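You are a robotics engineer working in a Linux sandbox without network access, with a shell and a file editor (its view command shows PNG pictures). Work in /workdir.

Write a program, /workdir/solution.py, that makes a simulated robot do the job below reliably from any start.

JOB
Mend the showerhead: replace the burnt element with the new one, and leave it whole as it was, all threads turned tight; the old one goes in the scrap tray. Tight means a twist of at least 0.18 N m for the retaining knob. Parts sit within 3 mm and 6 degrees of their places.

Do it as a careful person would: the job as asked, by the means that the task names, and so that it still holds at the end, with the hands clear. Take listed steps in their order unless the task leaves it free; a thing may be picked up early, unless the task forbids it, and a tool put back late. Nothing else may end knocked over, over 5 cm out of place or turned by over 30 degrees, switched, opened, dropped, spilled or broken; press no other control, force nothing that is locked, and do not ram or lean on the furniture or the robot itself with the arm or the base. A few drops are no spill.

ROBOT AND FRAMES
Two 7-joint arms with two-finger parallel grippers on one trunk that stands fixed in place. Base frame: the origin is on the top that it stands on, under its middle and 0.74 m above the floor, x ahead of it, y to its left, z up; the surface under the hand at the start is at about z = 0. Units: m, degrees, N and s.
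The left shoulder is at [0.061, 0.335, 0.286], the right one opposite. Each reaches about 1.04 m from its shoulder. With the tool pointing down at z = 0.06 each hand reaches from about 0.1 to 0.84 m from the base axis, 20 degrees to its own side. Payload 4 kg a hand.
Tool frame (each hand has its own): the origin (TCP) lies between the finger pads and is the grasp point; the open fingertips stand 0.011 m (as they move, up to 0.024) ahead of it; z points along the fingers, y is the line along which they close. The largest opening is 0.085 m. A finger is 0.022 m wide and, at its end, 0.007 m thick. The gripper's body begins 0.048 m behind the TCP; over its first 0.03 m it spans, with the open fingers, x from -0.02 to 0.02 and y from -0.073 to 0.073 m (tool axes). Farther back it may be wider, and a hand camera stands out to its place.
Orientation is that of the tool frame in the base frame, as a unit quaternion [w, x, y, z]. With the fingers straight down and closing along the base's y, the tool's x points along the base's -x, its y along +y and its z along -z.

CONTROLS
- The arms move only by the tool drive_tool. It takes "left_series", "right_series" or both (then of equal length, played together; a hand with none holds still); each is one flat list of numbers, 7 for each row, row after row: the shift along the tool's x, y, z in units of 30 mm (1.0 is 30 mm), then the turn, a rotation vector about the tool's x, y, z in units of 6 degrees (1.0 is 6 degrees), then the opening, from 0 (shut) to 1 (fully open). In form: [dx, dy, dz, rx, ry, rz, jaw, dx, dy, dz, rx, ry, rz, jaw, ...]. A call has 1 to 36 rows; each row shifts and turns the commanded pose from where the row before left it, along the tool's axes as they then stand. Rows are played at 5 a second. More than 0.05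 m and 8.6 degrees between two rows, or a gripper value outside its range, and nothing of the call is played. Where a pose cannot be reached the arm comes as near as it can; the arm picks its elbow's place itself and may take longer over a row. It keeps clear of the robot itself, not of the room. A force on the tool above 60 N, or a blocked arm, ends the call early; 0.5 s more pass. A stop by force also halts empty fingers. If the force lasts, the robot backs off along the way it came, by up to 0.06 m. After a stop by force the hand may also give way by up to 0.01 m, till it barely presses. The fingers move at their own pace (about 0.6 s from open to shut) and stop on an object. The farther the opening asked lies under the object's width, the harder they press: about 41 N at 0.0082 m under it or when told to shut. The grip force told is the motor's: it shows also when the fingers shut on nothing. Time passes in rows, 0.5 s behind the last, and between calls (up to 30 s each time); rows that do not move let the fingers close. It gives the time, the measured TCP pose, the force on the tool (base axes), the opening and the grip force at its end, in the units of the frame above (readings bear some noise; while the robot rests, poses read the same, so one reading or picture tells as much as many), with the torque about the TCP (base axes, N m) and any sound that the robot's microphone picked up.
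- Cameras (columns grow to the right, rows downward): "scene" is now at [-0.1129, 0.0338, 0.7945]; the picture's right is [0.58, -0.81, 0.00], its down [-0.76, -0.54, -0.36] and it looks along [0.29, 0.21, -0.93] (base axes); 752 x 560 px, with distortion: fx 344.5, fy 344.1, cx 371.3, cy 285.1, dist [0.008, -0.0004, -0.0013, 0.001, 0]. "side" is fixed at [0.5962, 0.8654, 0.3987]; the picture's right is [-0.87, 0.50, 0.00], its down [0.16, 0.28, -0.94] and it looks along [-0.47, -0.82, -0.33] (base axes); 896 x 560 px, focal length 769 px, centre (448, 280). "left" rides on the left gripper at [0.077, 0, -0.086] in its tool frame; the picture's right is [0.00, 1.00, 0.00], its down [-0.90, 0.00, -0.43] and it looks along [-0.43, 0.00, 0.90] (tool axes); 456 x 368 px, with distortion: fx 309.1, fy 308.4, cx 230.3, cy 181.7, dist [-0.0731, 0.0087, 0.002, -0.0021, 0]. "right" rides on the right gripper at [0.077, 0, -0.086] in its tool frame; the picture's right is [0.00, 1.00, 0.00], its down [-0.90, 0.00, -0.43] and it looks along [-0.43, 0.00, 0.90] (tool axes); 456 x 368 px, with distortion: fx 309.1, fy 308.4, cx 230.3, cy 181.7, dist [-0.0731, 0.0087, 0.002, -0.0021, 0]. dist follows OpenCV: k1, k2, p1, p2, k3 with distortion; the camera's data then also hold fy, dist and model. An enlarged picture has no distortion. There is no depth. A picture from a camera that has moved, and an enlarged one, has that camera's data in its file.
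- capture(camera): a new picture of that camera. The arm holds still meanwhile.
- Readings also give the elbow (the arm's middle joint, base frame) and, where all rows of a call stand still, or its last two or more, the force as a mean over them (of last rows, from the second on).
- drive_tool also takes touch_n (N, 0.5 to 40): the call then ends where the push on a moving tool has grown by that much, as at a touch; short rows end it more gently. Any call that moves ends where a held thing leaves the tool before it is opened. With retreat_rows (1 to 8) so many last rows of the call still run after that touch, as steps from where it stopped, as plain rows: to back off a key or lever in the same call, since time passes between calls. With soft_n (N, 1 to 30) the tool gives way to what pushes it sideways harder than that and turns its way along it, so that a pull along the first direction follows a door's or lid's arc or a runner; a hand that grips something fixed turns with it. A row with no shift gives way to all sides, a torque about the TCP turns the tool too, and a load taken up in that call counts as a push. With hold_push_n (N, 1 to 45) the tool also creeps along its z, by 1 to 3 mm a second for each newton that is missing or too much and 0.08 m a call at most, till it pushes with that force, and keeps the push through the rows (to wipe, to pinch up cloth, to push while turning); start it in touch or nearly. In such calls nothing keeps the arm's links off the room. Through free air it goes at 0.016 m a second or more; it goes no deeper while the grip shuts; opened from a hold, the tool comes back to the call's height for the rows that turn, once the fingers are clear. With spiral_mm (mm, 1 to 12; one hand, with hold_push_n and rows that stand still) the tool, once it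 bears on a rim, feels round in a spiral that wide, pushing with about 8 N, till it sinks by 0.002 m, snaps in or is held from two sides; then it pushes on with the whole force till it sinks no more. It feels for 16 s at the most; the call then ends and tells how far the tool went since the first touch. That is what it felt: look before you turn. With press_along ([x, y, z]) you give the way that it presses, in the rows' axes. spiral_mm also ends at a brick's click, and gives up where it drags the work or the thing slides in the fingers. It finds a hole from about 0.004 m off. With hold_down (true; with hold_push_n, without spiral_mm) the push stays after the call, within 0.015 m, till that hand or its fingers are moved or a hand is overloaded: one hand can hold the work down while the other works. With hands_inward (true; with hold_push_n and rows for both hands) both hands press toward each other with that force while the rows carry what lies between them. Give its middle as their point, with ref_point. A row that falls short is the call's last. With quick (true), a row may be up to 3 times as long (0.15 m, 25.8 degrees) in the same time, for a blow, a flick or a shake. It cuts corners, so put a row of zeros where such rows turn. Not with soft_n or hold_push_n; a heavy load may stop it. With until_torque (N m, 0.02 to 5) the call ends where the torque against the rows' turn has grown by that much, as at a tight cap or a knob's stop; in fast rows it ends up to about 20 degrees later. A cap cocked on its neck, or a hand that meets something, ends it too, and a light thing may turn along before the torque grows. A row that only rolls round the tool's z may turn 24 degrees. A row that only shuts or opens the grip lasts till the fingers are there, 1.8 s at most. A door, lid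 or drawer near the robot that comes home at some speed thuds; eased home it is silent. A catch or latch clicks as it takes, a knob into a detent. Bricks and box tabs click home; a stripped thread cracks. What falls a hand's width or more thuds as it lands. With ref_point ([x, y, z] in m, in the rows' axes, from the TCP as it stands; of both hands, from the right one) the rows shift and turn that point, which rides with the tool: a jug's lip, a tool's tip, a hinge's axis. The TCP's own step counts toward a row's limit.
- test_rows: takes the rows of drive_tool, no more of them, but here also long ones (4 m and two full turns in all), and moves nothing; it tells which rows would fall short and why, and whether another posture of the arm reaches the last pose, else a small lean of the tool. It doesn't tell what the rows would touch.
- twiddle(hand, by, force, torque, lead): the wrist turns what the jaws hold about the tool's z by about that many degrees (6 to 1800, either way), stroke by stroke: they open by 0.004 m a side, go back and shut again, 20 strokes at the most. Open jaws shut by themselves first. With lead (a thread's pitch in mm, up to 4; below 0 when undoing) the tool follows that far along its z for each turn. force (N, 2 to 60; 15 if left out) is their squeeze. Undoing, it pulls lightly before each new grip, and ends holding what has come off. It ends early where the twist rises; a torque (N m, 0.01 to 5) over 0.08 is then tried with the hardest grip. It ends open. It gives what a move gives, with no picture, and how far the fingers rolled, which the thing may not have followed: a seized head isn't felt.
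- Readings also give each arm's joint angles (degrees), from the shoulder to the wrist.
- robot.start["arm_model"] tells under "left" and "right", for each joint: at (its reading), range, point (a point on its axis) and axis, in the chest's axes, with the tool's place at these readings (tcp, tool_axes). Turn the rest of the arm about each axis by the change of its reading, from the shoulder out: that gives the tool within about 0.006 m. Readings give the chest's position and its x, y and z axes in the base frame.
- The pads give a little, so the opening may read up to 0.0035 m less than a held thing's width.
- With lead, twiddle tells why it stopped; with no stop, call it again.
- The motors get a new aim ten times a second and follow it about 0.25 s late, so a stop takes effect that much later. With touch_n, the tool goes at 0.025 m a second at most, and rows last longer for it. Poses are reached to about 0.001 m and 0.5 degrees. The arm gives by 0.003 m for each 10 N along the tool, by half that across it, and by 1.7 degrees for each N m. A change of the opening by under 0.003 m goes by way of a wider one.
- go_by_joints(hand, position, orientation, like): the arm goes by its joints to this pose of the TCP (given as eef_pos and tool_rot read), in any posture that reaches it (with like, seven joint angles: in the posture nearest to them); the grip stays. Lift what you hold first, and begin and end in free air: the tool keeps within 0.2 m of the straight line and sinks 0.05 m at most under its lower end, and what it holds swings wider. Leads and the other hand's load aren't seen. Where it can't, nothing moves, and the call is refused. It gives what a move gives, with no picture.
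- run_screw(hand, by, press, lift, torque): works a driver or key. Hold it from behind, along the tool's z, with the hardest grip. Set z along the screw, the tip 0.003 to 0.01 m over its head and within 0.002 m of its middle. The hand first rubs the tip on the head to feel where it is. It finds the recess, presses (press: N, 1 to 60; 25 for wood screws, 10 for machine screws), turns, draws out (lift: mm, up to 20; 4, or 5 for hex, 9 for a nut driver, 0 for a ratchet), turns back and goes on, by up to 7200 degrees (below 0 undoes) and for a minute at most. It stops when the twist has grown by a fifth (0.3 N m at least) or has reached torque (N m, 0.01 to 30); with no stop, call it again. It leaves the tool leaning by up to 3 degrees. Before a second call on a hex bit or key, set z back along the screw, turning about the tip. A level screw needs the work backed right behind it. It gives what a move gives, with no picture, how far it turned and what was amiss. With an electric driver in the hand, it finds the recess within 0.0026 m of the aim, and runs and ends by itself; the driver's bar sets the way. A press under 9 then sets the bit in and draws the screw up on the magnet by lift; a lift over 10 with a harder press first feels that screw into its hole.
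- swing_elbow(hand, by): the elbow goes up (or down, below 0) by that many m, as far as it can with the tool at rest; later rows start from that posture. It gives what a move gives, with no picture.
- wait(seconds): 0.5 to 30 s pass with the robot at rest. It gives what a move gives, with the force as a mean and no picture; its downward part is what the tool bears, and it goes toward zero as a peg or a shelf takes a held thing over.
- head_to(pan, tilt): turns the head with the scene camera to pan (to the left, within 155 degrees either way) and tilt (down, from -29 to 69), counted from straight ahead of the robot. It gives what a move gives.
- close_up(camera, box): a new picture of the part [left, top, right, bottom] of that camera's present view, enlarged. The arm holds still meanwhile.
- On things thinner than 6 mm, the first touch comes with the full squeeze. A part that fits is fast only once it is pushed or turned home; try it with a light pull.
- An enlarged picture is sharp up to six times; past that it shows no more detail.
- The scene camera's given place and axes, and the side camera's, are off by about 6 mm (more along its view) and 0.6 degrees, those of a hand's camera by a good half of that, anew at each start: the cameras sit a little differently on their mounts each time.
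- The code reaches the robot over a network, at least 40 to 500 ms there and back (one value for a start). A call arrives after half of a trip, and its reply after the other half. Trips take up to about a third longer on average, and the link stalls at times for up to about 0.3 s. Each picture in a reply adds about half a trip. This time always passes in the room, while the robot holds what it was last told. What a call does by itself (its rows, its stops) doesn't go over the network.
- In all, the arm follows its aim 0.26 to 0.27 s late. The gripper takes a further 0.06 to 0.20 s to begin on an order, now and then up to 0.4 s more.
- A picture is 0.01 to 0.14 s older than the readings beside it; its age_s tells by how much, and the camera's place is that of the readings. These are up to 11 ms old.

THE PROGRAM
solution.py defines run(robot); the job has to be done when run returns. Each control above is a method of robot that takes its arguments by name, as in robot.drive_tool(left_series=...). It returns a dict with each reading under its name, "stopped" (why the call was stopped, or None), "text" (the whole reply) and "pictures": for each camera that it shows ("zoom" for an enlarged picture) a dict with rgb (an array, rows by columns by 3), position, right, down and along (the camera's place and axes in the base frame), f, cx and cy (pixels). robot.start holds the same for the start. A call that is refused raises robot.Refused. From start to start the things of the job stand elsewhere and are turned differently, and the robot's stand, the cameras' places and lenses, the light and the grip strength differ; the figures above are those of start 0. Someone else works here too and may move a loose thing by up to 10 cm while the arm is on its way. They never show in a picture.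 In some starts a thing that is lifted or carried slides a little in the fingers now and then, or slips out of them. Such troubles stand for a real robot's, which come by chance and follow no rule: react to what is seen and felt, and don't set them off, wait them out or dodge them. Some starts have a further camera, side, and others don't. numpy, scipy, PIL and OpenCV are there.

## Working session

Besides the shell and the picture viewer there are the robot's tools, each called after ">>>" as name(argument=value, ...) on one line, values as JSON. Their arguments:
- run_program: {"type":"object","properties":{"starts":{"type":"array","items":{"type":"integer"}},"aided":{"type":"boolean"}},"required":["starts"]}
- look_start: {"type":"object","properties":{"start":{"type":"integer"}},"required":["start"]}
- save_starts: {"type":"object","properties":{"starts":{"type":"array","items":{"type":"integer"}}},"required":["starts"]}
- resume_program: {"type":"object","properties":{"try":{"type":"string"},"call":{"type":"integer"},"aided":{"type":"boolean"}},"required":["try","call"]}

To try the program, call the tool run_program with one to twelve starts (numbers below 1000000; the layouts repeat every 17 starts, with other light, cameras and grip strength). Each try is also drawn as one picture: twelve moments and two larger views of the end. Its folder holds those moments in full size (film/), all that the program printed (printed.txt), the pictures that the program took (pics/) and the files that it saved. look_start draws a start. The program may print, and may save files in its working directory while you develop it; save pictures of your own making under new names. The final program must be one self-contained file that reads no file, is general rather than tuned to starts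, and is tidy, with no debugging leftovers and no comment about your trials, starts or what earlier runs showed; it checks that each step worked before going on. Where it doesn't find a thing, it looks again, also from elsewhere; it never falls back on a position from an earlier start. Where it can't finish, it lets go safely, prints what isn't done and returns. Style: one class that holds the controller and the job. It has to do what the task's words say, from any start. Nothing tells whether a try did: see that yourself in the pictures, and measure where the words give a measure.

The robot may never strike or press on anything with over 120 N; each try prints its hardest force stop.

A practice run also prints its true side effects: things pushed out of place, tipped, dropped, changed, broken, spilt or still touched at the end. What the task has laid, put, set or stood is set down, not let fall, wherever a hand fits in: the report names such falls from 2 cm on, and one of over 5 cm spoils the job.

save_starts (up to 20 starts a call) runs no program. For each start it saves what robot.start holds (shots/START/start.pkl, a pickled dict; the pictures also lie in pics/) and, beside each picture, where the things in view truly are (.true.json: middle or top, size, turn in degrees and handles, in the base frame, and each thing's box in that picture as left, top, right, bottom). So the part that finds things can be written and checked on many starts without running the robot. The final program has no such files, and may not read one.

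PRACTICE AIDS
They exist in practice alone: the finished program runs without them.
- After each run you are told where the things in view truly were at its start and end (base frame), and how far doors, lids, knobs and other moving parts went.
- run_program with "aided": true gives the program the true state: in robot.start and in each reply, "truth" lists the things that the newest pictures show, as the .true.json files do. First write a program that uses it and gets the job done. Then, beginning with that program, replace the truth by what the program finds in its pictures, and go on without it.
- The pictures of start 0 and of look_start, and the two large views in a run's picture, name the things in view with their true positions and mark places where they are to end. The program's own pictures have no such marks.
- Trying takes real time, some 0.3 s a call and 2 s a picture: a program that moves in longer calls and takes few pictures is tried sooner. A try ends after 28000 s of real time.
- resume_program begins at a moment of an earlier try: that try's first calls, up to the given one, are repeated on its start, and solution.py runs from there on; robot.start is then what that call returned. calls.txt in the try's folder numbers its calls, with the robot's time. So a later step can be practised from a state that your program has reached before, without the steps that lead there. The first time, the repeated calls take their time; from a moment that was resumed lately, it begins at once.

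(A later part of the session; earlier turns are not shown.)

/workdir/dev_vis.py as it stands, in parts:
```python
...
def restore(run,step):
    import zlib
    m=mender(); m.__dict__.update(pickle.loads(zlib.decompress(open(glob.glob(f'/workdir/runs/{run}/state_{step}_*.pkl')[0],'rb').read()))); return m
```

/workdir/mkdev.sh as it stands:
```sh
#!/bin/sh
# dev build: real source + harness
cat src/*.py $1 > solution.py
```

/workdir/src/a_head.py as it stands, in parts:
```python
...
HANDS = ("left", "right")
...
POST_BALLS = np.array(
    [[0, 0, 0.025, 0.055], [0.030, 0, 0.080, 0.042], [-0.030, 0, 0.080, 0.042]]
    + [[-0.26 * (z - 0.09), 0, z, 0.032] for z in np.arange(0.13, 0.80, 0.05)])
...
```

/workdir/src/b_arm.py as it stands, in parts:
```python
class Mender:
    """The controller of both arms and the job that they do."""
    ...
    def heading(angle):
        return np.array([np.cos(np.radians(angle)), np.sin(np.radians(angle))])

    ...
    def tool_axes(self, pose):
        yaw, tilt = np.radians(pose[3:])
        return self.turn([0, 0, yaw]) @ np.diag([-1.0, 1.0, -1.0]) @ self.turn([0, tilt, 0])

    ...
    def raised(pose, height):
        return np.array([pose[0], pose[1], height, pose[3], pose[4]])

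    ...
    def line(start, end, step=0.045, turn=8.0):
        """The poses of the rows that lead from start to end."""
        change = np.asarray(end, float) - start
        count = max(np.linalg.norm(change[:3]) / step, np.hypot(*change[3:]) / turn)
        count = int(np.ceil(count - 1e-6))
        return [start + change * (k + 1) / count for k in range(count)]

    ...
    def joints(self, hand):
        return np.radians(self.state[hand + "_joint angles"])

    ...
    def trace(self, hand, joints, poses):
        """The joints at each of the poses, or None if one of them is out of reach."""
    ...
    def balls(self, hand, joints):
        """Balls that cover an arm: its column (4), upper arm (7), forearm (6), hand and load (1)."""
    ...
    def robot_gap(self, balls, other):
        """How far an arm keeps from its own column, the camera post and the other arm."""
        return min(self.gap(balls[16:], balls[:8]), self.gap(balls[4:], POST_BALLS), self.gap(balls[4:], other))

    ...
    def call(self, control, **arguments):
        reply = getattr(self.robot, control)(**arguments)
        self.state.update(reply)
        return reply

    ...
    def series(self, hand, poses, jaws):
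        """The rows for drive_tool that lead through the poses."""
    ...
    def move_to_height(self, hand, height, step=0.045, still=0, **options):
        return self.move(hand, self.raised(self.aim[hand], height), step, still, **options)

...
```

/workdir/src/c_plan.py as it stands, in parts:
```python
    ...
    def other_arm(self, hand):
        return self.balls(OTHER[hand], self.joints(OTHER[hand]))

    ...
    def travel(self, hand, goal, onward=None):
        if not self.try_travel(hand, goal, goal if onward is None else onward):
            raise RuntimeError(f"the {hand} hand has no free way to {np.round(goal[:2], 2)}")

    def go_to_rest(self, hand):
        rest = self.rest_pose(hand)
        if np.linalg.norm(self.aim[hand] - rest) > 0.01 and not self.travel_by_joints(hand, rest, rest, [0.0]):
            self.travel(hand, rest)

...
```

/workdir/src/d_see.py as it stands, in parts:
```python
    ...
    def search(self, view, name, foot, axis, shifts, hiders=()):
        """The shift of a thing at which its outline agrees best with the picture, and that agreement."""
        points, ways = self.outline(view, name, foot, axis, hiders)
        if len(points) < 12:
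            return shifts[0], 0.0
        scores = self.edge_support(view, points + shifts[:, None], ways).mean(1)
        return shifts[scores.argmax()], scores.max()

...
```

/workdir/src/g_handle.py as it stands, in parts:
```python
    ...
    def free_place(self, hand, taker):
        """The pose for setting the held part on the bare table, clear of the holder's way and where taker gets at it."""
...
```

>>> run_program(starts=[85,86,90,91,93,94,95,96,97,98,99,100])

```text
start 85: the program ran to its end; ended at 792 s after 363 calls; force stops 0; side effects: none; picture: runs/026_start85/film.png
truly, at the start (base frame, m): shower body middle [0.152, 0.166, 0.064], turned 133.0 degrees; spray rose middle [0.127, 0.192, 0.091], turned 133.0 degrees; new element middle [0.263, 0.438, 0.026], turned -4.0 degrees; retaining knob middle [0.127, 0.192, 0.125], turned 133.0 degrees; shower scrap top [0.237, -0.074, 0.004], turned -88.0 degrees; leaflet middle [0.598, 0.156, 0.133], turned -89.0 degrees; small orange t-shirt middle [0.429, 0.48, 0.023]; scrap tray middle [0.237, -0.074, 0.011], turned -88.0 degrees; spares tray middle [0.245, 0.416, 0.011], turned -103.0 degrees; red plug middle [0.348, 0.595, 0.006], turned 55.0 degrees; small yellow t-shirt middle [0.424, -0.203, 0.021]; red plug middle [0.348, 0.633, 0.006], turned -84.0 degrees; red lead middle [0.463, 0.614, 0.002]; black plug middle [0.398, 0.653, 0.006], turned -75.0 degrees; black plug middle [0.398, 0.691, 0.006], turned -70.0 degrees; black lead middle [0.512, 0.672, 0.002]
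truly, at the end (base frame, m): shower body middle [0.15, 0.167, 0.064], turned 135.0 degrees; heating chamber middle [0.125, 0.193, 0.056], turned 134.0 degrees; strainer disc middle [0.125, 0.192, 0.09], turned 134.0 degrees; spray rose middle [0.125, 0.192, 0.091], turned 133.0 degrees; new element middle [0.125, 0.193, 0.052], turned 11.0 degrees; retaining knob middle [0.125, 0.193, 0.125], turned 129.0 degrees; burnt element middle [0.24, -0.071, 0.026], turned 167.0 degrees; shower scrap top [0.237, -0.074, 0.004], turned -88.0 degrees; red plug middle [0.348, 0.595, 0.006], turned 55.0 degrees; small orange t-shirt middle [0.429, 0.48, 0.023]; red plug middle [0.348, 0.633, 0.006], turned -84.0 degrees; black plug middle [0.398, 0.653, 0.006], turned -75.0 degrees; white plug middle [0.348, -0.45, 0.006], turned 89.0 degrees; blue plug middle [0.398, -0.431, 0.006], turned 86.0 degrees; black plug middle [0.398, 0.691, 0.006], turned -70.0 degrees; red lead middle [0.463, 0.614, 0.002]
END 11 of 11

start 86: the program ran to its end; ended at 686 s after 288 calls; force stops 0; side effects: none; picture: runs/026_start86/film.png
truly, at the start (base frame, m): shower body middle [0.279, -0.052, 0.064], turned -150.0 degrees; spray rose middle [0.248, -0.07, 0.091], turned -150.0 degrees; new element middle [0.162, 0.221, 0.026], turned -37.0 degrees; retaining knob middle [0.248, -0.07, 0.125], turned -150.0 degrees; shower scrap top [0.188, -0.278, 0.004], turned -89.0 degrees; leaflet middle [0.58, -0.007, 0.133], turned -90.0 degrees; small orange t-shirt middle [0.379, 0.28, 0.023]; small yellow t-shirt middle [0.374, -0.403, 0.021]; scrap tray middle [0.188, -0.278, 0.011], turned -89.0 degrees; spares tray middle [0.2, 0.17, 0.011], turned -90.0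 degrees; green plug middle [0.298, -0.535, 0.006], turned -77.0 degrees; red lead middle [0.413, 0.414, 0.002]; green lead middle [0.412, -0.554, 0.002]; red plug middle [0.298, 0.395, 0.006], turned 55.0 degrees; green plug middle [0.298, -0.573, 0.006], turned -79.0 degrees
truly, at the end (base frame, m): shower body middle [0.28, -0.057, 0.064], turned -150.0 degrees; spray rose middle [0.249, -0.075, 0.091], turned -151.0 degrees; new element middle [0.249, -0.074, 0.052], turned -64.0 degrees; retaining knob middle [0.249, -0.074, 0.125], turned -172.0 degrees; burnt element middle [0.185, -0.262, 0.026], turned -112.0 degrees; shower scrap top [0.187, -0.278, 0.004], turned -89.0 degrees; blue plug middle [0.348, -0.593, 0.006], turned -75.0 degrees; green plug middle [0.298, -0.573, 0.006], turned -79.0 degrees; yellow plug middle [0.298, 0.549, 0.006], turned -80.0 degrees; green plug middle [0.298, -0.535, 0.006], turned -77.0 degrees; yellow plug middle [0.298, 0.511, 0.006], turned 69.0 degrees; black plug middle [0.348, 0.491, 0.006], turned -70.0 degrees; blue plug middle [0.348, -0.631, 0.006], turned 86.0 degrees; green lead middle [0.412, -0.554, 0.002]; yellow lead middle [0.412, 0.53, 0.002]; white plug middle [0.298, -0.65, 0.006], turned 89.0 degrees
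END 11 of 11

start 90: the program ran to its end; ended at 721 s after 328 calls; force stops 0; side effects: none; picture: runs/026_start90/film.png
truly, at the start (base frame, m): shower body middle [0.15, 0.158, 0.064], turned 157.0 degrees; spray rose middle [0.117, 0.172, 0.091], turned 157.0 degrees; new element middle [0.266, 0.512, 0.022], turned -116.0 degrees; retaining knob middle [0.117, 0.172, 0.125], turned 157.0 degrees; shower scrap top [0.245, -0.078, 0.004], turned -91.0 degrees; small orange t-shirt middle [0.429, 0.48, 0.023]; red lead middle [0.463, 0.614, 0.002]; black plug middle [0.398, 0.653, 0.006], turned -75.0 degrees; red plug middle [0.348, 0.595, 0.006], turned 55.0 degrees; black lead middle [0.512, 0.672, 0.002]; red plug middle [0.348, 0.633, 0.006], turned -84.0 degrees; black plug middle [0.398, 0.691, 0.006], turned -70.0 degrees; leaflet middle [0.655, 0.089, 0.133], turned -90.0 degrees; scrap tray middle [0.245, -0.078, 0.011], turned -91.0 degrees; yellow lead middle [0.462, 0.73, 0.002]; yellow plug middle [0.348, 0.711, 0.006], turned 69.0 degrees
truly, at the end (base frame, m): shower body middle [0.15, 0.162, 0.064], turned 158.0 degrees; heating chamber middle [0.118, 0.176, 0.056], turned 158.0 degrees; strainer disc middle [0.117, 0.176, 0.09], turned 157.0 degrees; spray rose middle [0.117, 0.176, 0.091], turned 158.0 degrees; new element middle [0.117, 0.176, 0.052], turned -171.0 degrees; retaining knob middle [0.117, 0.176, 0.125], turned 122.0 degrees; burnt element middle [0.24, -0.07, 0.026], turned 158.0 degrees; shower scrap top [0.245, -0.078, 0.004], turned -91.0 degrees; red plug middle [0.348, 0.595, 0.006], turned 55.0 degrees; small orange t-shirt middle [0.429, 0.48, 0.023]; red plug middle [0.348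, 0.633, 0.006], turned -84.0 degrees; black plug middle [0.398, 0.653, 0.006], turned -75.0 degrees; white plug middle [0.348, -0.45, 0.006], turned 89.0 degrees; blue plug middle [0.398, -0.431, 0.006], turned 86.0 degrees; black plug middle [0.398, 0.691, 0.006], turned -70.0 degrees; red lead middle [0.463, 0.614, 0.002]
END 11 of 11

start 91: the program ran to its end; ended at 732 s after 302 calls; force stops 0; side effects: none; picture: runs/026_start91/film.png
truly, at the start (base frame, m): shower body middle [0.182, 0.018, 0.064], turned -161.0 degrees; spray rose middle [0.148, 0.007, 0.091], turned -161.0 degrees; new element middle [0.056, 0.24, 0.022], turned 126.0 degrees; retaining knob middle [0.148, 0.007, 0.125], turned -161.0 degrees; shower scrap top [0.211, -0.191, 0.004], turned -94.0 degrees; small orange t-shirt middle [0.379, 0.33, 0.023]; leaflet middle [0.538, -0.034, 0.133], turned -89.0 degrees; red lead middle [0.413, 0.464, 0.002]; red plug middle [0.298, 0.445, 0.006], turned 55.0 degrees; scrap tray middle [0.211, -0.191, 0.011], turned -94.0 degrees; black lead middle [0.462, 0.522, 0.002]; spares tray middle [0.219, 0.229, 0.011], turned -84.0 degrees; black plug middle [0.348, 0.503, 0.006], turned -75.0 degrees; red plug middle [0.298, 0.483, 0.006], turned -84.0 degrees; small yellow t-shirt middle [0.374, -0.353, 0.021]; black plug middle [0.348, 0.541, 0.006], turned -70.0 degrees
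truly, at the end (base frame, m): shower body middle [0.182, 0.019, 0.064], turned -166.0 degrees; heating chamber middle [0.148, 0.01, 0.056], turned -166.0 degrees; strainer disc middle [0.147, 0.01, 0.09], turned -149.0 degrees; spray rose middle [0.148, 0.01, 0.091], turned -161.0 degrees; new element middle [0.147, 0.01, 0.052], turned 154.0 degrees; retaining knob middle [0.147, 0.01, 0.125], turned 170.0 degrees; burnt element middle [0.213, -0.217, 0.026], turned -177.0 degrees; shower scrap top [0.211, -0.191, 0.004], turned -94.0 degrees; blue plug middle [0.348, -0.543, 0.006], turned -75.0 degrees; blue plug middle [0.348, -0.581, 0.006], turned 86.0 degrees; black plug middle [0.348, 0.541, 0.006], turned -70.0 degrees; yellow plug middle [0.298, 0.561, 0.006], turned 69.0 degrees; green plug middle [0.298, -0.523, 0.006], turned -79.0 degrees; black plug middle [0.348, 0.503, 0.006], turned -75.0 degrees; white plug middle [0.298, -0.6, 0.006], turned 89.0 degrees; yellow plug middle [0.298, 0.599, 0.006], turned -80.0 degrees
END 11 of 11

start 93: the program ran to its end; ended at 746 s after 298 calls; force stops 0; side effects: none; picture: runs/026_start93/film.png
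truly, at the start (base frame, m): shower body middle [0.226, 0.009, 0.064], turned 147.0 degrees; spray rose middle [0.196, 0.029, 0.091], turned 147.0 degrees; new element middle [0.158, 0.154, 0.022], turned 157.0 degrees; retaining knob middle [0.196, 0.029, 0.125], turned 147.0 degrees; shower scrap top [0.255, -0.2, 0.004], turned -97.0 degrees; small orange t-shirt middle [0.429, 0.33, 0.023]; spares tray middle [0.267, 0.231, 0.011], turned -88.0 degrees; leaflet middle [0.643, -0.044, 0.133], turned -95.0 degrees; red plug middle [0.348, 0.445, 0.006], turned 55.0 degrees; scrap tray middle [0.255, -0.2, 0.011], turned -97.0 degrees; red lead middle [0.463, 0.464, 0.002]; small yellow t-shirt middle [0.424, -0.353, 0.021]; black lead middle [0.512, 0.522, 0.002]
truly, at the end (base frame, m): shower body middle [0.227, 0.011, 0.064], turned 147.0 degrees; spray rose middle [0.197, 0.03, 0.091], turned 151.0 degrees; new element middle [0.196, 0.03, 0.052], turned 149.0 degrees; retaining knob middle [0.196, 0.03, 0.125], turned -5.0 degrees; burnt element middle [0.271, -0.18, 0.026], turned 39.0 degrees; shower scrap top [0.255, -0.2, 0.004], turned -97.0 degrees; yellow plug middle [0.348, 0.561, 0.006], turned 69.0 degrees; green plug middle [0.348, -0.523, 0.006], turned -79.0 degrees; yellow plug middle [0.348, 0.599, 0.006], turned -80.0 degrees; white plug middle [0.348, -0.6, 0.006], turned 89.0 degrees; blue plug middle [0.398, -0.543, 0.006], turned -75.0 degrees; black plug middle [0.398, 0.541, 0.006], turned -70.0 degrees; blue plug middle [0.398, -0.581, 0.006], turned 86.0 degrees; green plug middle [0.348, -0.485, 0.006], turned -77.0 degrees; red plug middle [0.348, 0.483, 0.006], turned -84.0 degrees; black plug middle [0.398, 0.503, 0.006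], turned -75.0 degrees
END 11 of 11

start 94: the program ran to its end; ended at 656 s after 285 calls; force stops 0; side effects: none; picture: runs/026_start94/film.png
truly, at the start (base frame, m): shower body middle [0.098, 0.127, 0.064], turned 179.0 degrees; spray rose middle [0.062, 0.128, 0.091], turned 179.0 degrees; new element middle [0.26, 0.016, 0.022], turned -167.0 degrees; retaining knob middle [0.062, 0.128, 0.125], turned 179.0 degrees; shower scrap top [0.177, -0.184, 0.004], turned -77.0 degrees; small orange t-shirt middle [0.379, 0.38, 0.023]; red lead middle [0.413, 0.514, 0.002]; leaflet middle [0.593, -0.008, 0.133], turned -91.0 degrees; black lead middle [0.462, 0.572, 0.002]; black plug middle [0.348, 0.553, 0.006], turned -75.0 degrees; red plug middle [0.298, 0.495, 0.006], turned 55.0 degrees; red plug middle [0.298, 0.533, 0.006], turned -84.0 degrees; black plug middle [0.348, 0.591, 0.006], turned -70.0 degrees; yellow lead middle [0.412, 0.63, 0.002]; yellow plug middle [0.298, 0.611, 0.006], turned 69.0 degrees; yellow plug middle [0.298, 0.649, 0.006], turned -80.0 degrees
truly, at the end (base frame, m): shower body middle [0.097, 0.129, 0.064], turned 180.0 degrees; spray rose middle [0.061, 0.13, 0.091], turned 178.0 degrees; new element middle [0.061, 0.129, 0.052], turned 163.0 degrees; retaining knob middle [0.061, 0.129, 0.125], turned 143.0 degrees; burnt element middle [0.179, -0.161, 0.026], turned 160.0 degrees; shower scrap top [0.177, -0.184, 0.004], turned -77.0 degrees; black plug middle [0.348, 0.553, 0.006], turned -75.0 degrees; blue plug middle [0.348, -0.531, 0.006], turned 86.0 degrees; black plug middle [0.348, 0.591, 0.006], turned -70.0 degrees; white plug middle [0.298, -0.55, 0.006], turned 89.0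 degrees; red plug middle [0.298, 0.533, 0.006], turned -84.0 degrees; yellow plug middle [0.298, 0.611, 0.006], turned 69.0 degrees; blue plug middle [0.348, -0.493, 0.006], turned -75.0 degrees; red plug middle [0.298, 0.495, 0.006], turned 55.0 degrees; green plug middle [0.298, -0.473, 0.006], turned -79.0 degrees; yellow plug middle [0.298, 0.649, 0.006], turned -80.0 degrees
END 11 of 11

start 95: the program ran to its end; ended at 669 s after 301 calls; force stops 0; side effects: none; picture: runs/026_start95/film.png
truly, at the start (base frame, m): shower body middle [0.22, -0.053, 0.064], turned -158.0 degrees; spray rose middle [0.187, -0.067, 0.091], turned -158.0 degrees; new element middle [0.208, 0.161, 0.026], turned -27.0 degrees; retaining knob middle [0.187, -0.067, 0.125], turned -158.0 degrees; shower scrap top [0.25, -0.256, 0.004], turned -89.0 degrees; small yellow t-shirt middle [0.424, -0.403, 0.021]; leaflet middle [0.596, -0.058, 0.133], turned -92.0 degrees; scrap tray middle [0.25, -0.256, 0.011], turned -89.0 degrees; green plug middle [0.348, -0.535, 0.006], turned -77.0 degrees; green lead middle [0.462, -0.554, 0.002]; green plug middle [0.348, -0.573, 0.006], turned -79.0 degrees; blue plug middle [0.398, -0.593, 0.006], turned -75.0 degrees; small orange t-shirt middle [0.429, 0.28, 0.023]; blue lead middle [0.512, -0.612, 0.002]; blue plug middle [0.398, -0.631, 0.006], turned 86.0 degrees; spares tray middle [0.244, 0.182, 0.011], turned -72.0 degrees
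truly, at the end (base frame, m): shower body middle [0.273, 0.031, 0.064], turned -157.0 degrees; spray rose middle [0.239, 0.018, 0.091], turned -127.0 degrees; new element middle [0.239, 0.017, 0.052], turned -36.0 degrees; retaining knob middle [0.239, 0.017, 0.125], turned -175.0 degrees; burnt element middle [0.248, -0.258, 0.026], turned 121.0 degrees; shower scrap top [0.25, -0.256, 0.004], turned -89.0 degrees; green plug middle [0.348, -0.573, 0.006], turned -79.0 degrees; green plug middle [0.348, -0.535, 0.006], turned -77.0 degrees; blue plug middle [0.398, -0.593, 0.006], turned -75.0 degrees; white plug middle [0.348, -0.65, 0.006], turned 89.0 degrees; blue plug middle [0.398, -0.631, 0.006], turned 86.0 degrees; black plug middle [0.398, 0.491, 0.006], turned -70.0 degrees; black plug middle [0.398, 0.453, 0.006], turned -75.0 degrees; red plug middle [0.348, 0.433, 0.006], turned -84.0 degrees; green lead middle [0.462, -0.554, 0.002]; yellow lead middle [0.462, 0.53, 0.002]
END 11 of 11

start 96: the program ran to its end; ended at 742 s after 325 calls; force stops 0; side effects: none; picture: runs/026_start96/film.png
truly, at the start (base frame, m): shower body middle [0.226, -0.109, 0.064], turned -162.0 degrees; spray rose middle [0.192, -0.121, 0.091], turned -162.0 degrees; new element middle [0.159, 0.086, 0.026], turned -135.0 degrees; retaining knob middle [0.192, -0.121, 0.125], turned -162.0 degrees; shower scrap top [0.207, -0.305, 0.004], turned -97.0 degrees; leaflet middle [0.539, -0.156, 0.133], turned -87.0 degrees; green lead middle [0.412, -0.604, 0.002]; blue lead middle [0.462, -0.662, 0.002]; blue plug middle [0.348, -0.643, 0.006], turned -75.0 degrees; blue plug middle [0.348, -0.681, 0.006], turned 86.0 degrees; green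 plug middle [0.298, -0.623, 0.006], turned -79.0 degrees; green plug middle [0.298, -0.585, 0.006], turned -77.0 degrees; white plug middle [0.298, -0.7, 0.006], turned 89.0 degrees; small yellow t-shirt middle [0.374, -0.453, 0.021]; bean cup middle [0.88, -0.07, 0.168], turned 0.0 degrees; maize cup middle [0.88, 0.08, 0.168], turned 0.0 degrees
truly, at the end (base frame, m): shower body middle [0.222, -0.111, 0.064], turned -163.0 degrees; heating chamber middle [0.188, -0.122, 0.056], turned 107.0 degrees; spray rose middle [0.187, -0.122, 0.091], turned -163.0 degrees; new element middle [0.188, -0.122, 0.052], turned -142.0 degrees; retaining knob middle [0.188, -0.122, 0.125], turned 170.0 degrees; burnt element middle [0.222, -0.3, 0.026], turned -92.0 degrees; shower scrap top [0.207, -0.306, 0.004], turned -97.0 degrees; green plug middle [0.298, -0.585, 0.006], turned -77.0 degrees; small yellow t-shirt middle [0.374, -0.453, 0.021]; green plug middle [0.298, -0.623, 0.006], turned -79.0 degrees; blue plug middle [0.348, -0.643, 0.006], turned -75.0 degrees; green lead middle [0.412, -0.604, 0.002]; blue plug middle [0.348, -0.681, 0.006], turned 86.0 degrees; white plug middle [0.298, -0.7, 0.006], turned 89.0 degrees; blue lead middle [0.462, -0.662, 0.002]; scrap tray middle [0.207, -0.306, 0.011], turned -97.0 degrees
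113 Trouble: the left arm was stopped: stopped in row 1 (left hand): the held thing left the tool; the commanded pose is now the measured one.
197 Trouble: the fingers missed the chamber.
END 11 of 11

start 97: the program ran to its end; ended at 655 s after 299 calls; force stops 0; side effects: none; picture: runs/026_start97/film.png
truly, at the start (base frame, m): shower body middle [0.212, -0.084, 0.064], turned -176.0 degrees; spray rose middle [0.176, -0.087, 0.091], turned -176.0 degrees; new element middle [0.222, 0.055, 0.022], turned 6.0 degrees; retaining knob middle [0.176, -0.087, 0.125], turned -176.0 degrees; shower scrap top [0.249, -0.264, 0.004], turned -93.0 degrees; small yellow t-shirt middle [0.424, -0.403, 0.021]; green plug middle [0.348, -0.535, 0.006], turned -77.0 degrees; green plug middle [0.348, -0.573, 0.006], turned -79.0 degrees; blue plug middle [0.398, -0.593, 0.006], turned -75.0 degrees; green lead middle [0.462, -0.554, 0.002]; blue plug middle [0.398, -0.631, 0.006], turned 86.0 degrees; leaflet middle [0.649, -0.048, 0.133], turned -94.0 degrees; white plug middle [0.348, -0.65, 0.006], turned 89.0 degrees; blue lead middle [0.512, -0.612, 0.002]; scrap tray middle [0.249, -0.264, 0.011], turned -93.0 degrees
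truly, at the end (base frame, m): shower body middle [0.211, -0.077, 0.064], turned -179.0 degrees; spray rose middle [0.175, -0.078, 0.091], turned -177.0 degrees; new element middle [0.175, -0.078, 0.052], turned -44.0 degrees; retaining knob middle [0.175, -0.078, 0.125], turned 144.0 degrees; burnt element middle [0.252, -0.251, 0.026], turned -174.0 degrees; shower scrap top [0.249, -0.265, 0.004], turned -93.0 degrees; yellow plug middle [0.348, 0.549, 0.006], turned -80.0 degrees; green plug middle [0.348, -0.573, 0.006], turned -79.0 degrees; green plug middle [0.348, -0.535, 0.006], turned -77.0 degrees; yellow plug middle [0.348, 0.511, 0.006], turned 69.0 degrees; blue plug middle [0.398, -0.593, 0.006], turned -75.0 degrees; black plug middle [0.398, 0.491, 0.006], turned -70.0 degrees; white plug middle [0.348, -0.65, 0.006], turned 89.0 degrees; blue plug middle [0.398, -0.631, 0.006], turned 86.0 degrees; black plug middle [0.398, 0.453, 0.006], turned -75.0 degrees; red plug middle [0.348, 0.433, 0.006], turned -84.0 degrees
167 Trouble: the fingers missed the new element.
END 11 of 11

start 98: the program ran to its end; ended at 463 s after 172 calls; force stops 0; side effects: shower element is still touched; picture: runs/026_start98/film.png
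truly, at the start (base frame, m): shower body middle [0.219, 0.152, 0.064], turned 168.0 degrees; spray rose middle [0.183, 0.16, 0.091], turned 168.0 degrees; new element middle [0.171, 0.287, 0.026], turned -170.0 degrees; retaining knob middle [0.183, 0.16, 0.125], turned 168.0 degrees; shower scrap top [0.204, -0.115, 0.004], turned -86.0 degrees; small orange t-shirt middle [0.379, 0.43, 0.023]; leaflet middle [0.603, 0.036, 0.133], turned -88.0 degrees; red lead middle [0.413, 0.564, 0.002]; red plug middle [0.298, 0.545, 0.006], turned 55.0 degrees; black plug middle [0.348, 0.603, 0.006], turned -75.0 degrees; black lead middle [0.462, 0.622, 0.002]; red plug middle [0.298, 0.583, 0.006], turned -84.0 degrees; black plug middle [0.348, 0.641, 0.006], turned -70.0 degrees; scrap tray middle [0.204, -0.115, 0.011], turned -86.0 degrees; yellow lead middle [0.412, 0.68, 0.002]; yellow plug middle [0.298, 0.661, 0.006], turned 69.0 degrees
truly, at the end (base frame, m): shower body middle [0.218, 0.152, 0.064], turned 169.0 degrees; heating chamber middle [0.211, 0.019, 0.026], turned 161.0 degrees; strainer disc middle [0.345, 0.25, 0.008], turned 157.0 degrees; spray rose middle [0.375, -0.015, 0.025], turned 139.0 degrees; new element middle [0.145, 0.243, 0.182], turned -157.0 degrees; retaining knob middle [0.275, -0.001, 0.009], turned 175.0 degrees; shower scrap top [0.204, -0.115, 0.004], turned -86.0 degrees; spares tray middle [0.204, 0.326, 0.011], turned -90.0 degrees; black plug middle [0.348, 0.603, 0.006], turned -75.0 degrees; red plug middle [0.298, 0.545, 0.006], turned 55.0 degrees; red plug middle [0.298, 0.583, 0.006], turned -84.0 degrees; black plug middle [0.348, 0.641, 0.006], turned -70.0 degrees; red lead middle [0.413, 0.564, 0.002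]; small orange t-shirt middle [0.379, 0.43, 0.023]; yellow plug middle [0.298, 0.661, 0.006], turned 69.0 degrees; black lead middle [0.462, 0.622, 0.002]
167 Trouble: the right arm was stopped: out of reach.
168 Trouble: the right arm was stopped: out of reach.
169 Trouble: the right arm was stopped: out of reach.
170 Trouble: the right arm was stopped: out of reach.
171 Trouble: the right arm was stopped: out of reach.
172 Trouble: the right arm was stopped: out of reach.
END 6 of 11

start 99: the program ran to its end; ended at 662 s after 286 calls; force stops 0; side effects: none; picture: runs/026_start99/film.png
truly, at the start (base frame, m): shower body middle [0.219, 0.027, 0.064], turned 145.0 degrees; spray rose middle [0.19, 0.048, 0.091], turned 145.0 degrees; new element middle [0.036, 0.171, 0.022], turned -125.0 degrees; retaining knob middle [0.19, 0.048, 0.125], turned 145.0 degrees; shower scrap top [0.192, -0.237, 0.004], turned -92.0 degrees; small orange t-shirt middle [0.379, 0.33, 0.023]; leaflet middle [0.585, 0.012, 0.133], turned -95.0 degrees; red lead middle [0.413, 0.464, 0.002]; small yellow t-shirt middle [0.374, -0.353, 0.021]; black lead middle [0.462, 0.522, 0.002]; black plug middle [0.348, 0.503, 0.006], turned -75.0 degrees; red plug middle [0.298, 0.445, 0.006], turned 55.0 degrees; red plug middle [0.298, 0.483, 0.006], turned -84.0 degrees; scrap tray middle [0.192, -0.237, 0.011], turned -92.0 degrees; black plug middle [0.348, 0.541, 0.006], turned -70.0 degrees; yellow lead middle [0.412, 0.58, 0.002]
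truly, at the end (base frame, m): shower body middle [0.219, 0.026, 0.064], turned 145.0 degrees; spray rose middle [0.189, 0.046, 0.091], turned 145.0 degrees; new element middle [0.189, 0.046, 0.052], turned -86.0 degrees; retaining knob middle [0.189, 0.046, 0.125], turned 126.0 degrees; burnt element middle [0.21, -0.21, 0.026], turned 67.0 degrees; shower scrap top [0.192, -0.237, 0.004], turned -92.0 degrees; blue plug middle [0.348, -0.543, 0.006], turned -75.0 degrees; blue plug middle [0.348, -0.581, 0.006], turned 86.0 degrees; black plug middle [0.348, 0.541, 0.006], turned -70.0 degrees; yellow plug middle [0.298, 0.561, 0.006], turned 69.0 degrees; green plug middle [0.298, -0.523, 0.006], turned -79.0 degrees; white plug middle [0.298, -0.6, 0.006], turned 89.0 degrees; black plug middle [0.348, 0.503, 0.006], turned -75.0 degrees; yellow plug middle [0.298, 0.599, 0.006], turned -80.0 degrees; green plug middle [0.298, -0.485, 0.006], turned -77.0 degrees; red plug middle [0.298, 0.483, 0.006], turned -84.0 degrees
END 11 of 11

start 100: the program ran to its end; ended at 768 s after 308 calls; force stops 0; side effects: none; picture: runs/026_start100/film.png
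truly, at the start (base frame, m): shower body middle [0.174, 0.104, 0.064], turned -163.0 degrees; spray rose middle [0.14, 0.093, 0.091], turned -163.0 degrees; new element middle [0.139, 0.234, 0.022], turned 94.0 degrees; retaining knob middle [0.14, 0.093, 0.125], turned -163.0 degrees; shower scrap top [0.246, -0.134, 0.004], turned -86.0 degrees; black lead middle [0.512, 0.622, 0.002]; red lead middle [0.463, 0.564, 0.002]; black plug middle [0.398, 0.603, 0.006], turned -75.0 degrees; yellow lead middle [0.462, 0.68, 0.002]; black plug middle [0.398, 0.641, 0.006], turned -70.0 degrees; small orange t-shirt middle [0.429, 0.43, 0.023]; red plug middle [0.348, 0.583, 0.006], turned -84.0 degrees; leaflet middle [0.614, 0.096, 0.133], turned -90.0 degrees; red plug middle [0.348, 0.545, 0.006], turned 55.0 degrees; yellow plug middle [0.348, 0.661, 0.006], turned 69.0 degrees; yellow plug middle [0.348, 0.699, 0.006], turned -80.0 degrees
truly, at the end (base frame, m): shower body middle [0.172, 0.103, 0.064], turned -163.0 degrees; spray rose middle [0.137, 0.092, 0.091], turned -163.0 degrees; new element middle [0.138, 0.093, 0.052], turned 166.0 degrees; retaining knob middle [0.138, 0.093, 0.125], turned -163.0 degrees; burnt element middle [0.239, -0.13, 0.026], turned 152.0 degrees; shower scrap top [0.246, -0.134, 0.004], turned -86.0 degrees; red plug middle [0.348, 0.545, 0.006], turned 55.0 degrees; red plug middle [0.348, 0.583, 0.006], turned -84.0 degrees; white plug middle [0.348, -0.5, 0.006], turned 89.0 degrees; black plug middle [0.398, 0.603, 0.006], turned -75.0 degrees; blue plug middle [0.398, -0.481, 0.006], turned 86.0 degrees; black plug middle [0.398, 0.641, 0.006], turned -70.0 degrees; yellow plug middle [0.348, 0.661, 0.006], turned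 69.0 degrees; small orange t-shirt middle [0.429, 0.43, 0.023]; blue plug middle [0.398, -0.443, 0.006], turned -75.0 degrees; red lead middle [0.463, 0.564, 0.002]
240 Trouble: the fingers missed the knob.
END 11 of 11
```

```bash
cd /workdir; sed -n '/STEP 6/,$p' runs/026_start98/log.txt | cut -c1-220 | head -40; echo; grep -n -A3 -B3 -E "TROUBLE" runs/026_start96/log.txt | grep -v -E "(left|right)_" | cut -c1-170; sed -n '/STEP 2/,/STEP 3/p' runs/026_start96/log.txt | grep -E "^ *[0-9]+ +[0-9.]+ " | cut -c1-170
```

```text
160  398.9 STEP 6 put on the new element right
162  402.9  see new element [171.6 286.8   4.2] moved [-1.8  0.1  2.2] 0.94 80 
165  409.9  grasp right new element [194.6 -15. ] [13.   0.  49.2] 0.0315 [0.1, 0.5, 0.5]
167  420.9 STOP time: 420.9
left_eef_pos: [0.3404, 0.5595, 0.3001]
left_tool_rot: [0.0, 0.939, 0.343, -0.001]
left_force: [0.6, -0.2, 0.2]
left_ft_torque: [0.02, 0.02, 0.0]
left_width: 0.0513
left_gripper_force: 0.1
left_joint angles: [-39.6, 8.5, -0.1, 98.5, 0.0, 73.1, -0.6]
left_elbow: [0.1055, 0.3738, 0.7021]
right_eef_pos: [0.1451, 0.243, 0.2115]
right_tool_rot: [0.03, 0.963, 0.235, -0.129]
right_force: [-1.3, -0.2, 0.6]
right_ft_torque: [0.03, -0.02, 0.01]
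right_width: 0.0315
right_gripper_force: 31.5
right_joint angles: [76.6, 49.3, 3.1, 49.8, -13.4, 91.4, -46.1]
right_elbow: [0.1375, -0.0214, 0.5628]
r
167  420.9 TROUBLE the right arm was stopped: out of reach
168  428.5 STOP time: 428.5
left_eef_pos: [0.3404, 0.5594, 0.3001]
left_tool_rot: [0.0, 0.939, 0.343, -0.001]
left_force: [-0.2, 0.5, -0.1]
left_ft_torque: [-0.01, 0.0, 0.0]
left_width: 0.0513
left_gripper_force: 0.1
left_joint angles: [-39.6, 8.5, -0.1, 98.5, 0.0, 73.1, -0.6]
left_elbow: [0.1055, 0.3738, 0.7021]
right_eef_pos: [0.1452, 0.2431, 0.2105]
right_tool_rot: [0.03, 0.963, 0.234, -0.129]
right_force: [-0.7, 0.3, 0.2]
right_ft_torque: [0.01, 0.0, -0.02]
right_width: 0.0315
right_gripper_force: 31.9
right_joint angles: [76.6, 49.4, 3.1, 49.8, -13.5, 91.3, -46.1]
right_elbow: [0.138, -0.0213, 0.5589]
ri

86-ri
87:113  299.7 TROUBLE the left arm was stopped: stopped in row 1 (left hand): the held thing left the tool; the commanded pose is now the measured one
88-114  301.2  letgo strainer [ 191.1 -120.2  135.6]
89-117  303.8  see body [ 189.6 -119.9    0.1] moved [-0.4 -0.8  0.1] 0.9 138 
90-118  303.8  onrod strainer 0.88 85 [-0.5 -0.2 -0.2] 
--
122-191  437.3  onrod new element 0.84 73 [-0.1 -0.   0.2] 
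123-191  437.3 STEP 7 put on the chamber left
124-193  439.7  see chamber [  54.6 -119.7    0.1] moved [-0.1 -0.1  0.1] 0.89 90 
125:197  448.2 TROUBLE the fingers missed the chamber
126-200  453.1  NOSEE chamber [  62.5 -131.6    0.8] moved [  7.8 -12.    0.8] 0.21 90 
127-201  453.1  find chamber [  51.7 -178.5    0. ] 0.89 89
128-203  458.1  see chamber [  51.4 -178.9   -0.1] moved [-0.3 -0.4 -2.1] 0.9 90 
 94  263.1 STEP 2 take off the rose left
 96  266.1  see rose [ 189.9 -119.1   65.9] moved [-0.5  0.6 -0.1] 0.82 134 
 99  272.9  grasp left rose [126.3   0. ] [-0.9  0.  64.1] 0.0323 [-0.4, -0.6, 0.4]
103  277.8  held rose [-1.   1.1 63.8] 0.0 
105  285.1  lower [ 356.5 -209.9   63.8] [138.6   0. ] 0.2 [-0.2, 0.3, -0.1]
106  286.4  letgo rose [ 354.4 -210.     0.3]
106  286.4 STEP 3 take off the strainer left
```

View /workdir/runs/026_start98/film.png

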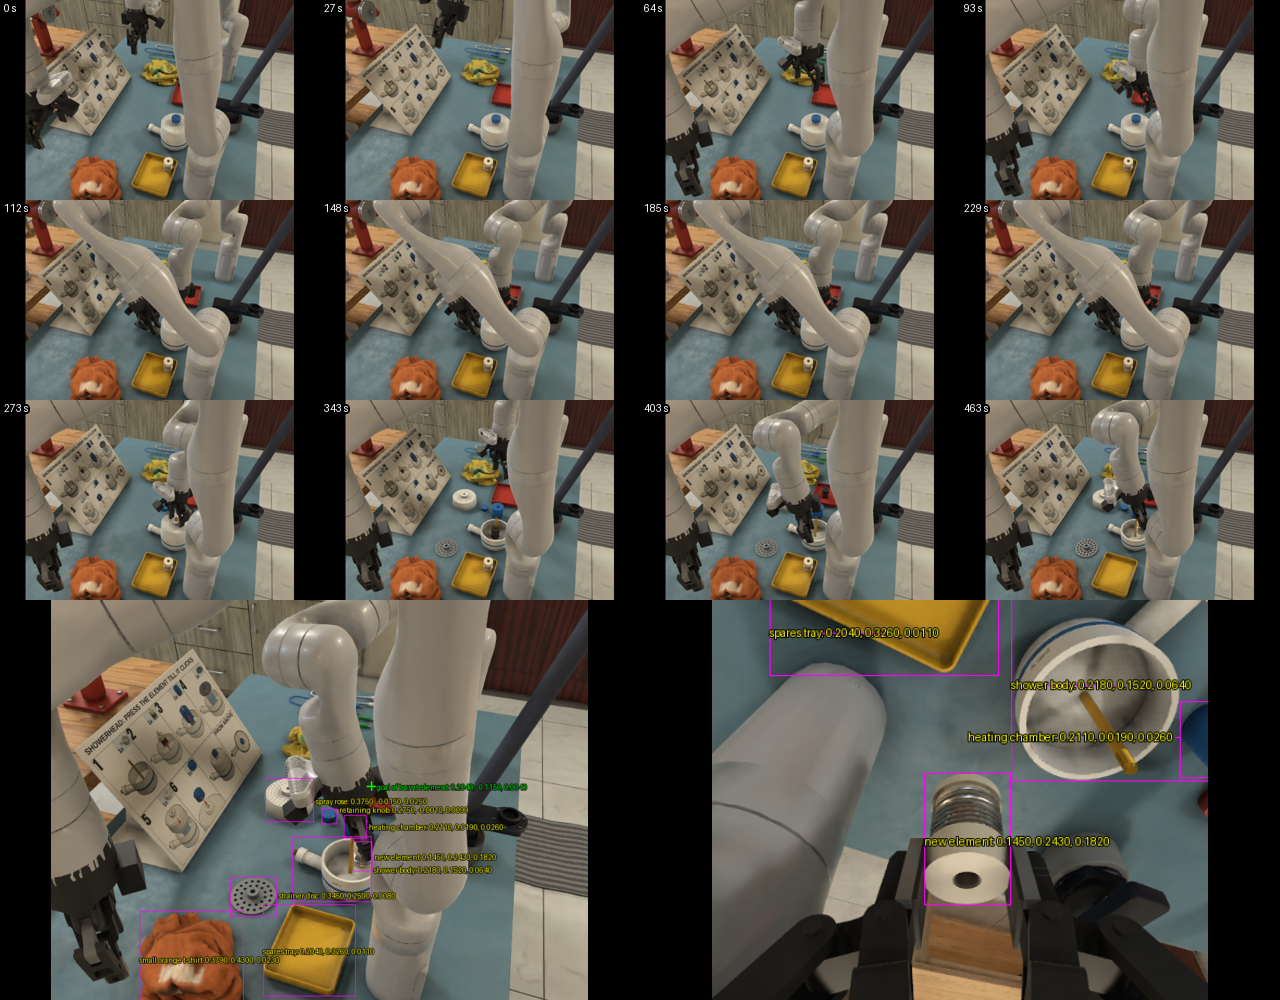

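```bash
cd /workdir; cat > t31.py <<'E'
from dev_vis import *
m=restore('026_start98',6)
qr=np.radians([76.6, 49.3, 3.1, 49.8, -13.4, 91.4, -46.1]); ql=np.radians([-39.6, 8.5, -0.1, 98.5, 0.0, 73.1, -0.6])
from scipy.spatial.distance import cdist
a=m.balls('right',qr); b=m.balls('left',ql)
D=cdist(a[:,:3],b[:,:3])-a[:,3:]-b[:,3]
for i,j in sorted(np.ndindex(D.shape),key=lambda ij:D[ij])[:6]: print(i,j,D[i,j].round(4),a[i],b[j])
print(m.arms['left'].base, m.arms['left'].points[:3])
print((np.linalg.norm(a[19:-1,:2]-m.arms['left'].base,axis=1)-a[19:-1,3]))
m.state['right_joint angles']=np.degrees(qr); m.held['right']=NS(name='new element',foot=np.array([.013,0,.049]),axis=m.tool_axes(np.array([0,0,0,194.6,-15])).T@[0,0,1.]); m.loose.pop('new element')
print(m.free_place('right','right'))
E
python t31.py; grep -n -i -B1 -A22 "STOP" runs/019_start49/log.txt | head -30 | cut -c1-200; grep -rh -o "[^.]*out of reach[^.]*\." runs/0*/printed.txt runs/0*/log.txt | sort | uniq -c | sort -rn | head -5
```

```text
22 4 0.0048 [0.1406 0.2851 0.2675 0.026 ] [0.0566 0.334  0.2857 0.068 ]
20 4 0.0205 [0.1354 0.2757 0.2346 0.022 ] [0.0566 0.334  0.2857 0.068 ]
20 3 0.0219 [0.1354 0.2757 0.2346 0.022 ] [0.0601 0.3299 0.22   0.05  ]
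23 4 0.0264 [0.1659 0.2532 0.2964 0.042 ] [0.0566 0.334  0.2857 0.068 ]
22 3 0.0276 [0.1406 0.2851 0.2675 0.026 ] [0.0601 0.3299 0.22   0.05  ]
25 4 0.0321 [0.14   0.2398 0.3188 0.03  ] [0.0566 0.334  0.2857 0.068 ]
[0.0601 0.3299] [[0.0601 0.3299 0.1574]
 [0.0611 0.3352 0.2857]
 [0.1079 0.3325 0.4909]]
[0.1345 0.0708 0.1388 0.0661 0.0887 0.092  0.0905 0.1407 0.1577 0.1641 0.1319 0.0972 0.1068]
[  0.055    0.095    0.0505 250.6874 -15.    ]
78-173  387.4  grasp right new element [241.3   0. ] [ 0.2  0.  54.4] 0.0311 [0.0, 0.3, 0.5]
79:175  390.4 STOP time: 390.4
80-left_eef_pos: [0.34, 0.5601, 0.3]
81-left_tool_rot: [0.0, 0.94, 0.342, -0.001]
82-left_force: [0.3, 0.4, 0.5]
83-left_ft_torque: [0.01, 0.02, 0.02]
84-left_width: 0.0511
85-left_gripper_force: 0.1
86-left_joint angles: [-36.9, 8.5, 3.0, 98.6, -0.4, 73.0, 0.0]
87-left_elbow: [0.1066, 0.3728, 0.7038]
88-right_eef_pos: [0.1417, 0.2318, 0.185]
89-right_tool_rot: [-0.002, 0.86, 0.51, -0.001]
90-right_force: [0.2, 0.8, 0.1]
91-right_ft_torque: [0.0, 0.02, -0.01]
92-right_width: 0.0311
93-right_gripper_force: 43.5
94-right_joint angles: [80.5, 40.6, -2.0, 70.2, 1.1, 69.2, -21.0]
95-right_elbow: [0.1113, -0.0627, 0.606]
96-right hand ou
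97:175  390.4 TROUBLE the right arm was stopped: out of reach
98:176  391.5 STOP time: 391.5
99-left_eef_pos: [0.34, 0.5601, 0.3]
100-left_tool_rot: [0.0, 0.94, 0.342, -0.001]
101-left_force: [-0.7, 0.2, -0.7]
102-left_ft_torque: [0.01, 0.0, -0.01]
103-left_width: 0.0511
104-left_gripper_force: 0.1
105-left_joint angles: [-36.9, 8.5, 3.0, 98.6, -0.4, 73.0, 0.0]
106-left_elbow: [0.1066, 0.3728, 0.7038]
107-right_eef_pos: [0.142, 0.2316, 0.1853]
      2 183 Trouble: the right arm was stopped: out of reach.
      2 175 Trouble: the right arm was stopped: out of reach.
      2 167 Trouble: the right arm was stopped: out of reach.
      2       ['right hand out of reach, approached as far as the arm can: row 3 (row 3: the arm would meet the other arm; short by 0.
      1 right hand out of reach, approached as far as the arm can: row 3 (row 3: the arm would meet the other arm; short by 0.
```

```bash
cd /workdir; cat > d4.py <<'E'


import re, time
np.set_printoptions(precision=3, suppress=True, linewidth=200, legacy='1.25')
def run(robot):
    m = Mender(robot); f = open('log.txt', 'w'); rng = np.random.default_rng(int(robot.start['pictures']['left']['f'] * 100))
    for hand in HANDS: m.move_to_height(hand, .36)
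    for hand in HANDS: m.go_to_rest(hand)
    hand = 'right'; p = np.array([.28, .1, .22, 240., 0.]); m.jaw[hand] = .5; m.travel(hand, p)
    other = m.other_arm(hand); told = 0
    for k in range(70):
        kind = 'shoulder' if k % 3 else 'post'
        c = m.arms['left'].base if kind == 'shoulder' else np.zeros(2)
        d = m.heading(rng.uniform(-100, 10) if kind == 'shoulder' else rng.uniform(-70, 70))
        z = rng.choice([.06, .12, .17, .21, .21, .25]); yaw = rng.uniform(110, 380); tilt = rng.choice([0, 0, 0, -15, 15, -30, 30])
        a = np.r_[c + .24 * d, max(z, .21), yaw, tilt]; a2 = m.raised(a, z); b = np.r_[c + .05 * d, z, yaw, tilt]
        lead = [p + (a - p) * s for s in (.25, .5, .75, 1.)] + [a2]
        inner = m.line(a2, b, .008)
        t0 = time.time(); t1 = m.state['time']
        r = m.call('test_rows', **{hand + '_series': m.series(hand, lead + inner, [.5] * 40)})
        txt = r['text']
        if told < 4: print(txt[-700:], time.time() - t0, r.get('time', 0) - t1, file=f); told += 1
        rows = [int(x) for x in re.findall(r'row (\d+)', txt)]
        if not rows or rows[0] <= 5: continue
        i = rows[0] - 6
        q = m.trace(hand, m.joints(hand), m.line(p, a) + m.line(a, a2) + inner[:i + 1])
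        if not q: continue
        balls = m.balls(hand, q[-1]); ob = other if kind == 'shoulder' else POST_BALLS
        D = cdist(balls[4:, :3], ob[:, :3]) - balls[4:, 3:] - ob[:, 3]; ij = np.unravel_index(D.argmin(), D.shape)
        why = re.search(r'row \d+: ([^;)]*)', txt)
        print('R', kind, inner[i], 'gap', round(D.min() * 1000), 'ball', ij[0] + 4 - 17, ij[1], 'all', round(m.robot_gap(balls, other) * 1000), why and why[1], file=f)
E
./mkdev.sh d4.py
```

```text
(no output)
```

>>> run_program(starts=[98])

```text
start 98: the program ran to its end; ended at 49 s after 77 calls; force stops 0; side effects: none; picture: runs/027_start98/film.png
truly, at the start (base frame, m): shower body middle [0.219, 0.152, 0.064], turned 168.0 degrees; spray rose middle [0.183, 0.16, 0.091], turned 168.0 degrees; new element middle [0.171, 0.287, 0.026], turned -170.0 degrees; retaining knob middle [0.183, 0.16, 0.125], turned 168.0 degrees; shower scrap top [0.204, -0.115, 0.004], turned -86.0 degrees; small orange t-shirt middle [0.379, 0.43, 0.023]; leaflet middle [0.603, 0.036, 0.133], turned -88.0 degrees; red lead middle [0.413, 0.564, 0.002]; red plug middle [0.298, 0.545, 0.006], turned 55.0 degrees; black plug middle [0.348, 0.603, 0.006], turned -75.0 degrees; black lead middle [0.462, 0.622, 0.002]; red plug middle [0.298, 0.583, 0.006], turned -84.0 degrees; black plug middle [0.348, 0.641, 0.006], turned -70.0 degrees; scrap tray middle [0.204, -0.115, 0.011], turned -86.0 degrees; yellow lead middle [0.412, 0.68, 0.002]; yellow plug middle [0.298, 0.661, 0.006], turned 69.0 degrees
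truly, at the end (base frame, m): shower body middle [0.219, 0.152, 0.064], turned 168.0 degrees; spray rose middle [0.183, 0.16, 0.091], turned 168.0 degrees; new element middle [0.171, 0.287, 0.026], turned -170.0 degrees; retaining knob middle [0.183, 0.16, 0.125], turned 168.0 degrees; shower scrap top [0.204, -0.115, 0.004], turned -86.0 degrees; black plug middle [0.348, 0.603, 0.006], turned -75.0 degrees; red plug middle [0.298, 0.545, 0.006], turned 55.0 degrees; red plug middle [0.298, 0.583, 0.006], turned -84.0 degrees; black plug middle [0.348, 0.641, 0.006], turned -70.0 degrees; red lead middle [0.413, 0.564, 0.002]; small orange t-shirt middle [0.379, 0.43, 0.023]; yellow plug middle [0.298, 0.661, 0.006], turned 69.0 degrees; scrap tray middle [0.204, -0.115, 0.011], turned -86.0 degrees; spares tray middle [0.204, 0.326, 0.011], turned -90.0 degrees; black lead middle [0.462, 0.622, 0.002]; yellow plug middle [0.298, 0.699, 0.006], turned -80.0 degrees
```

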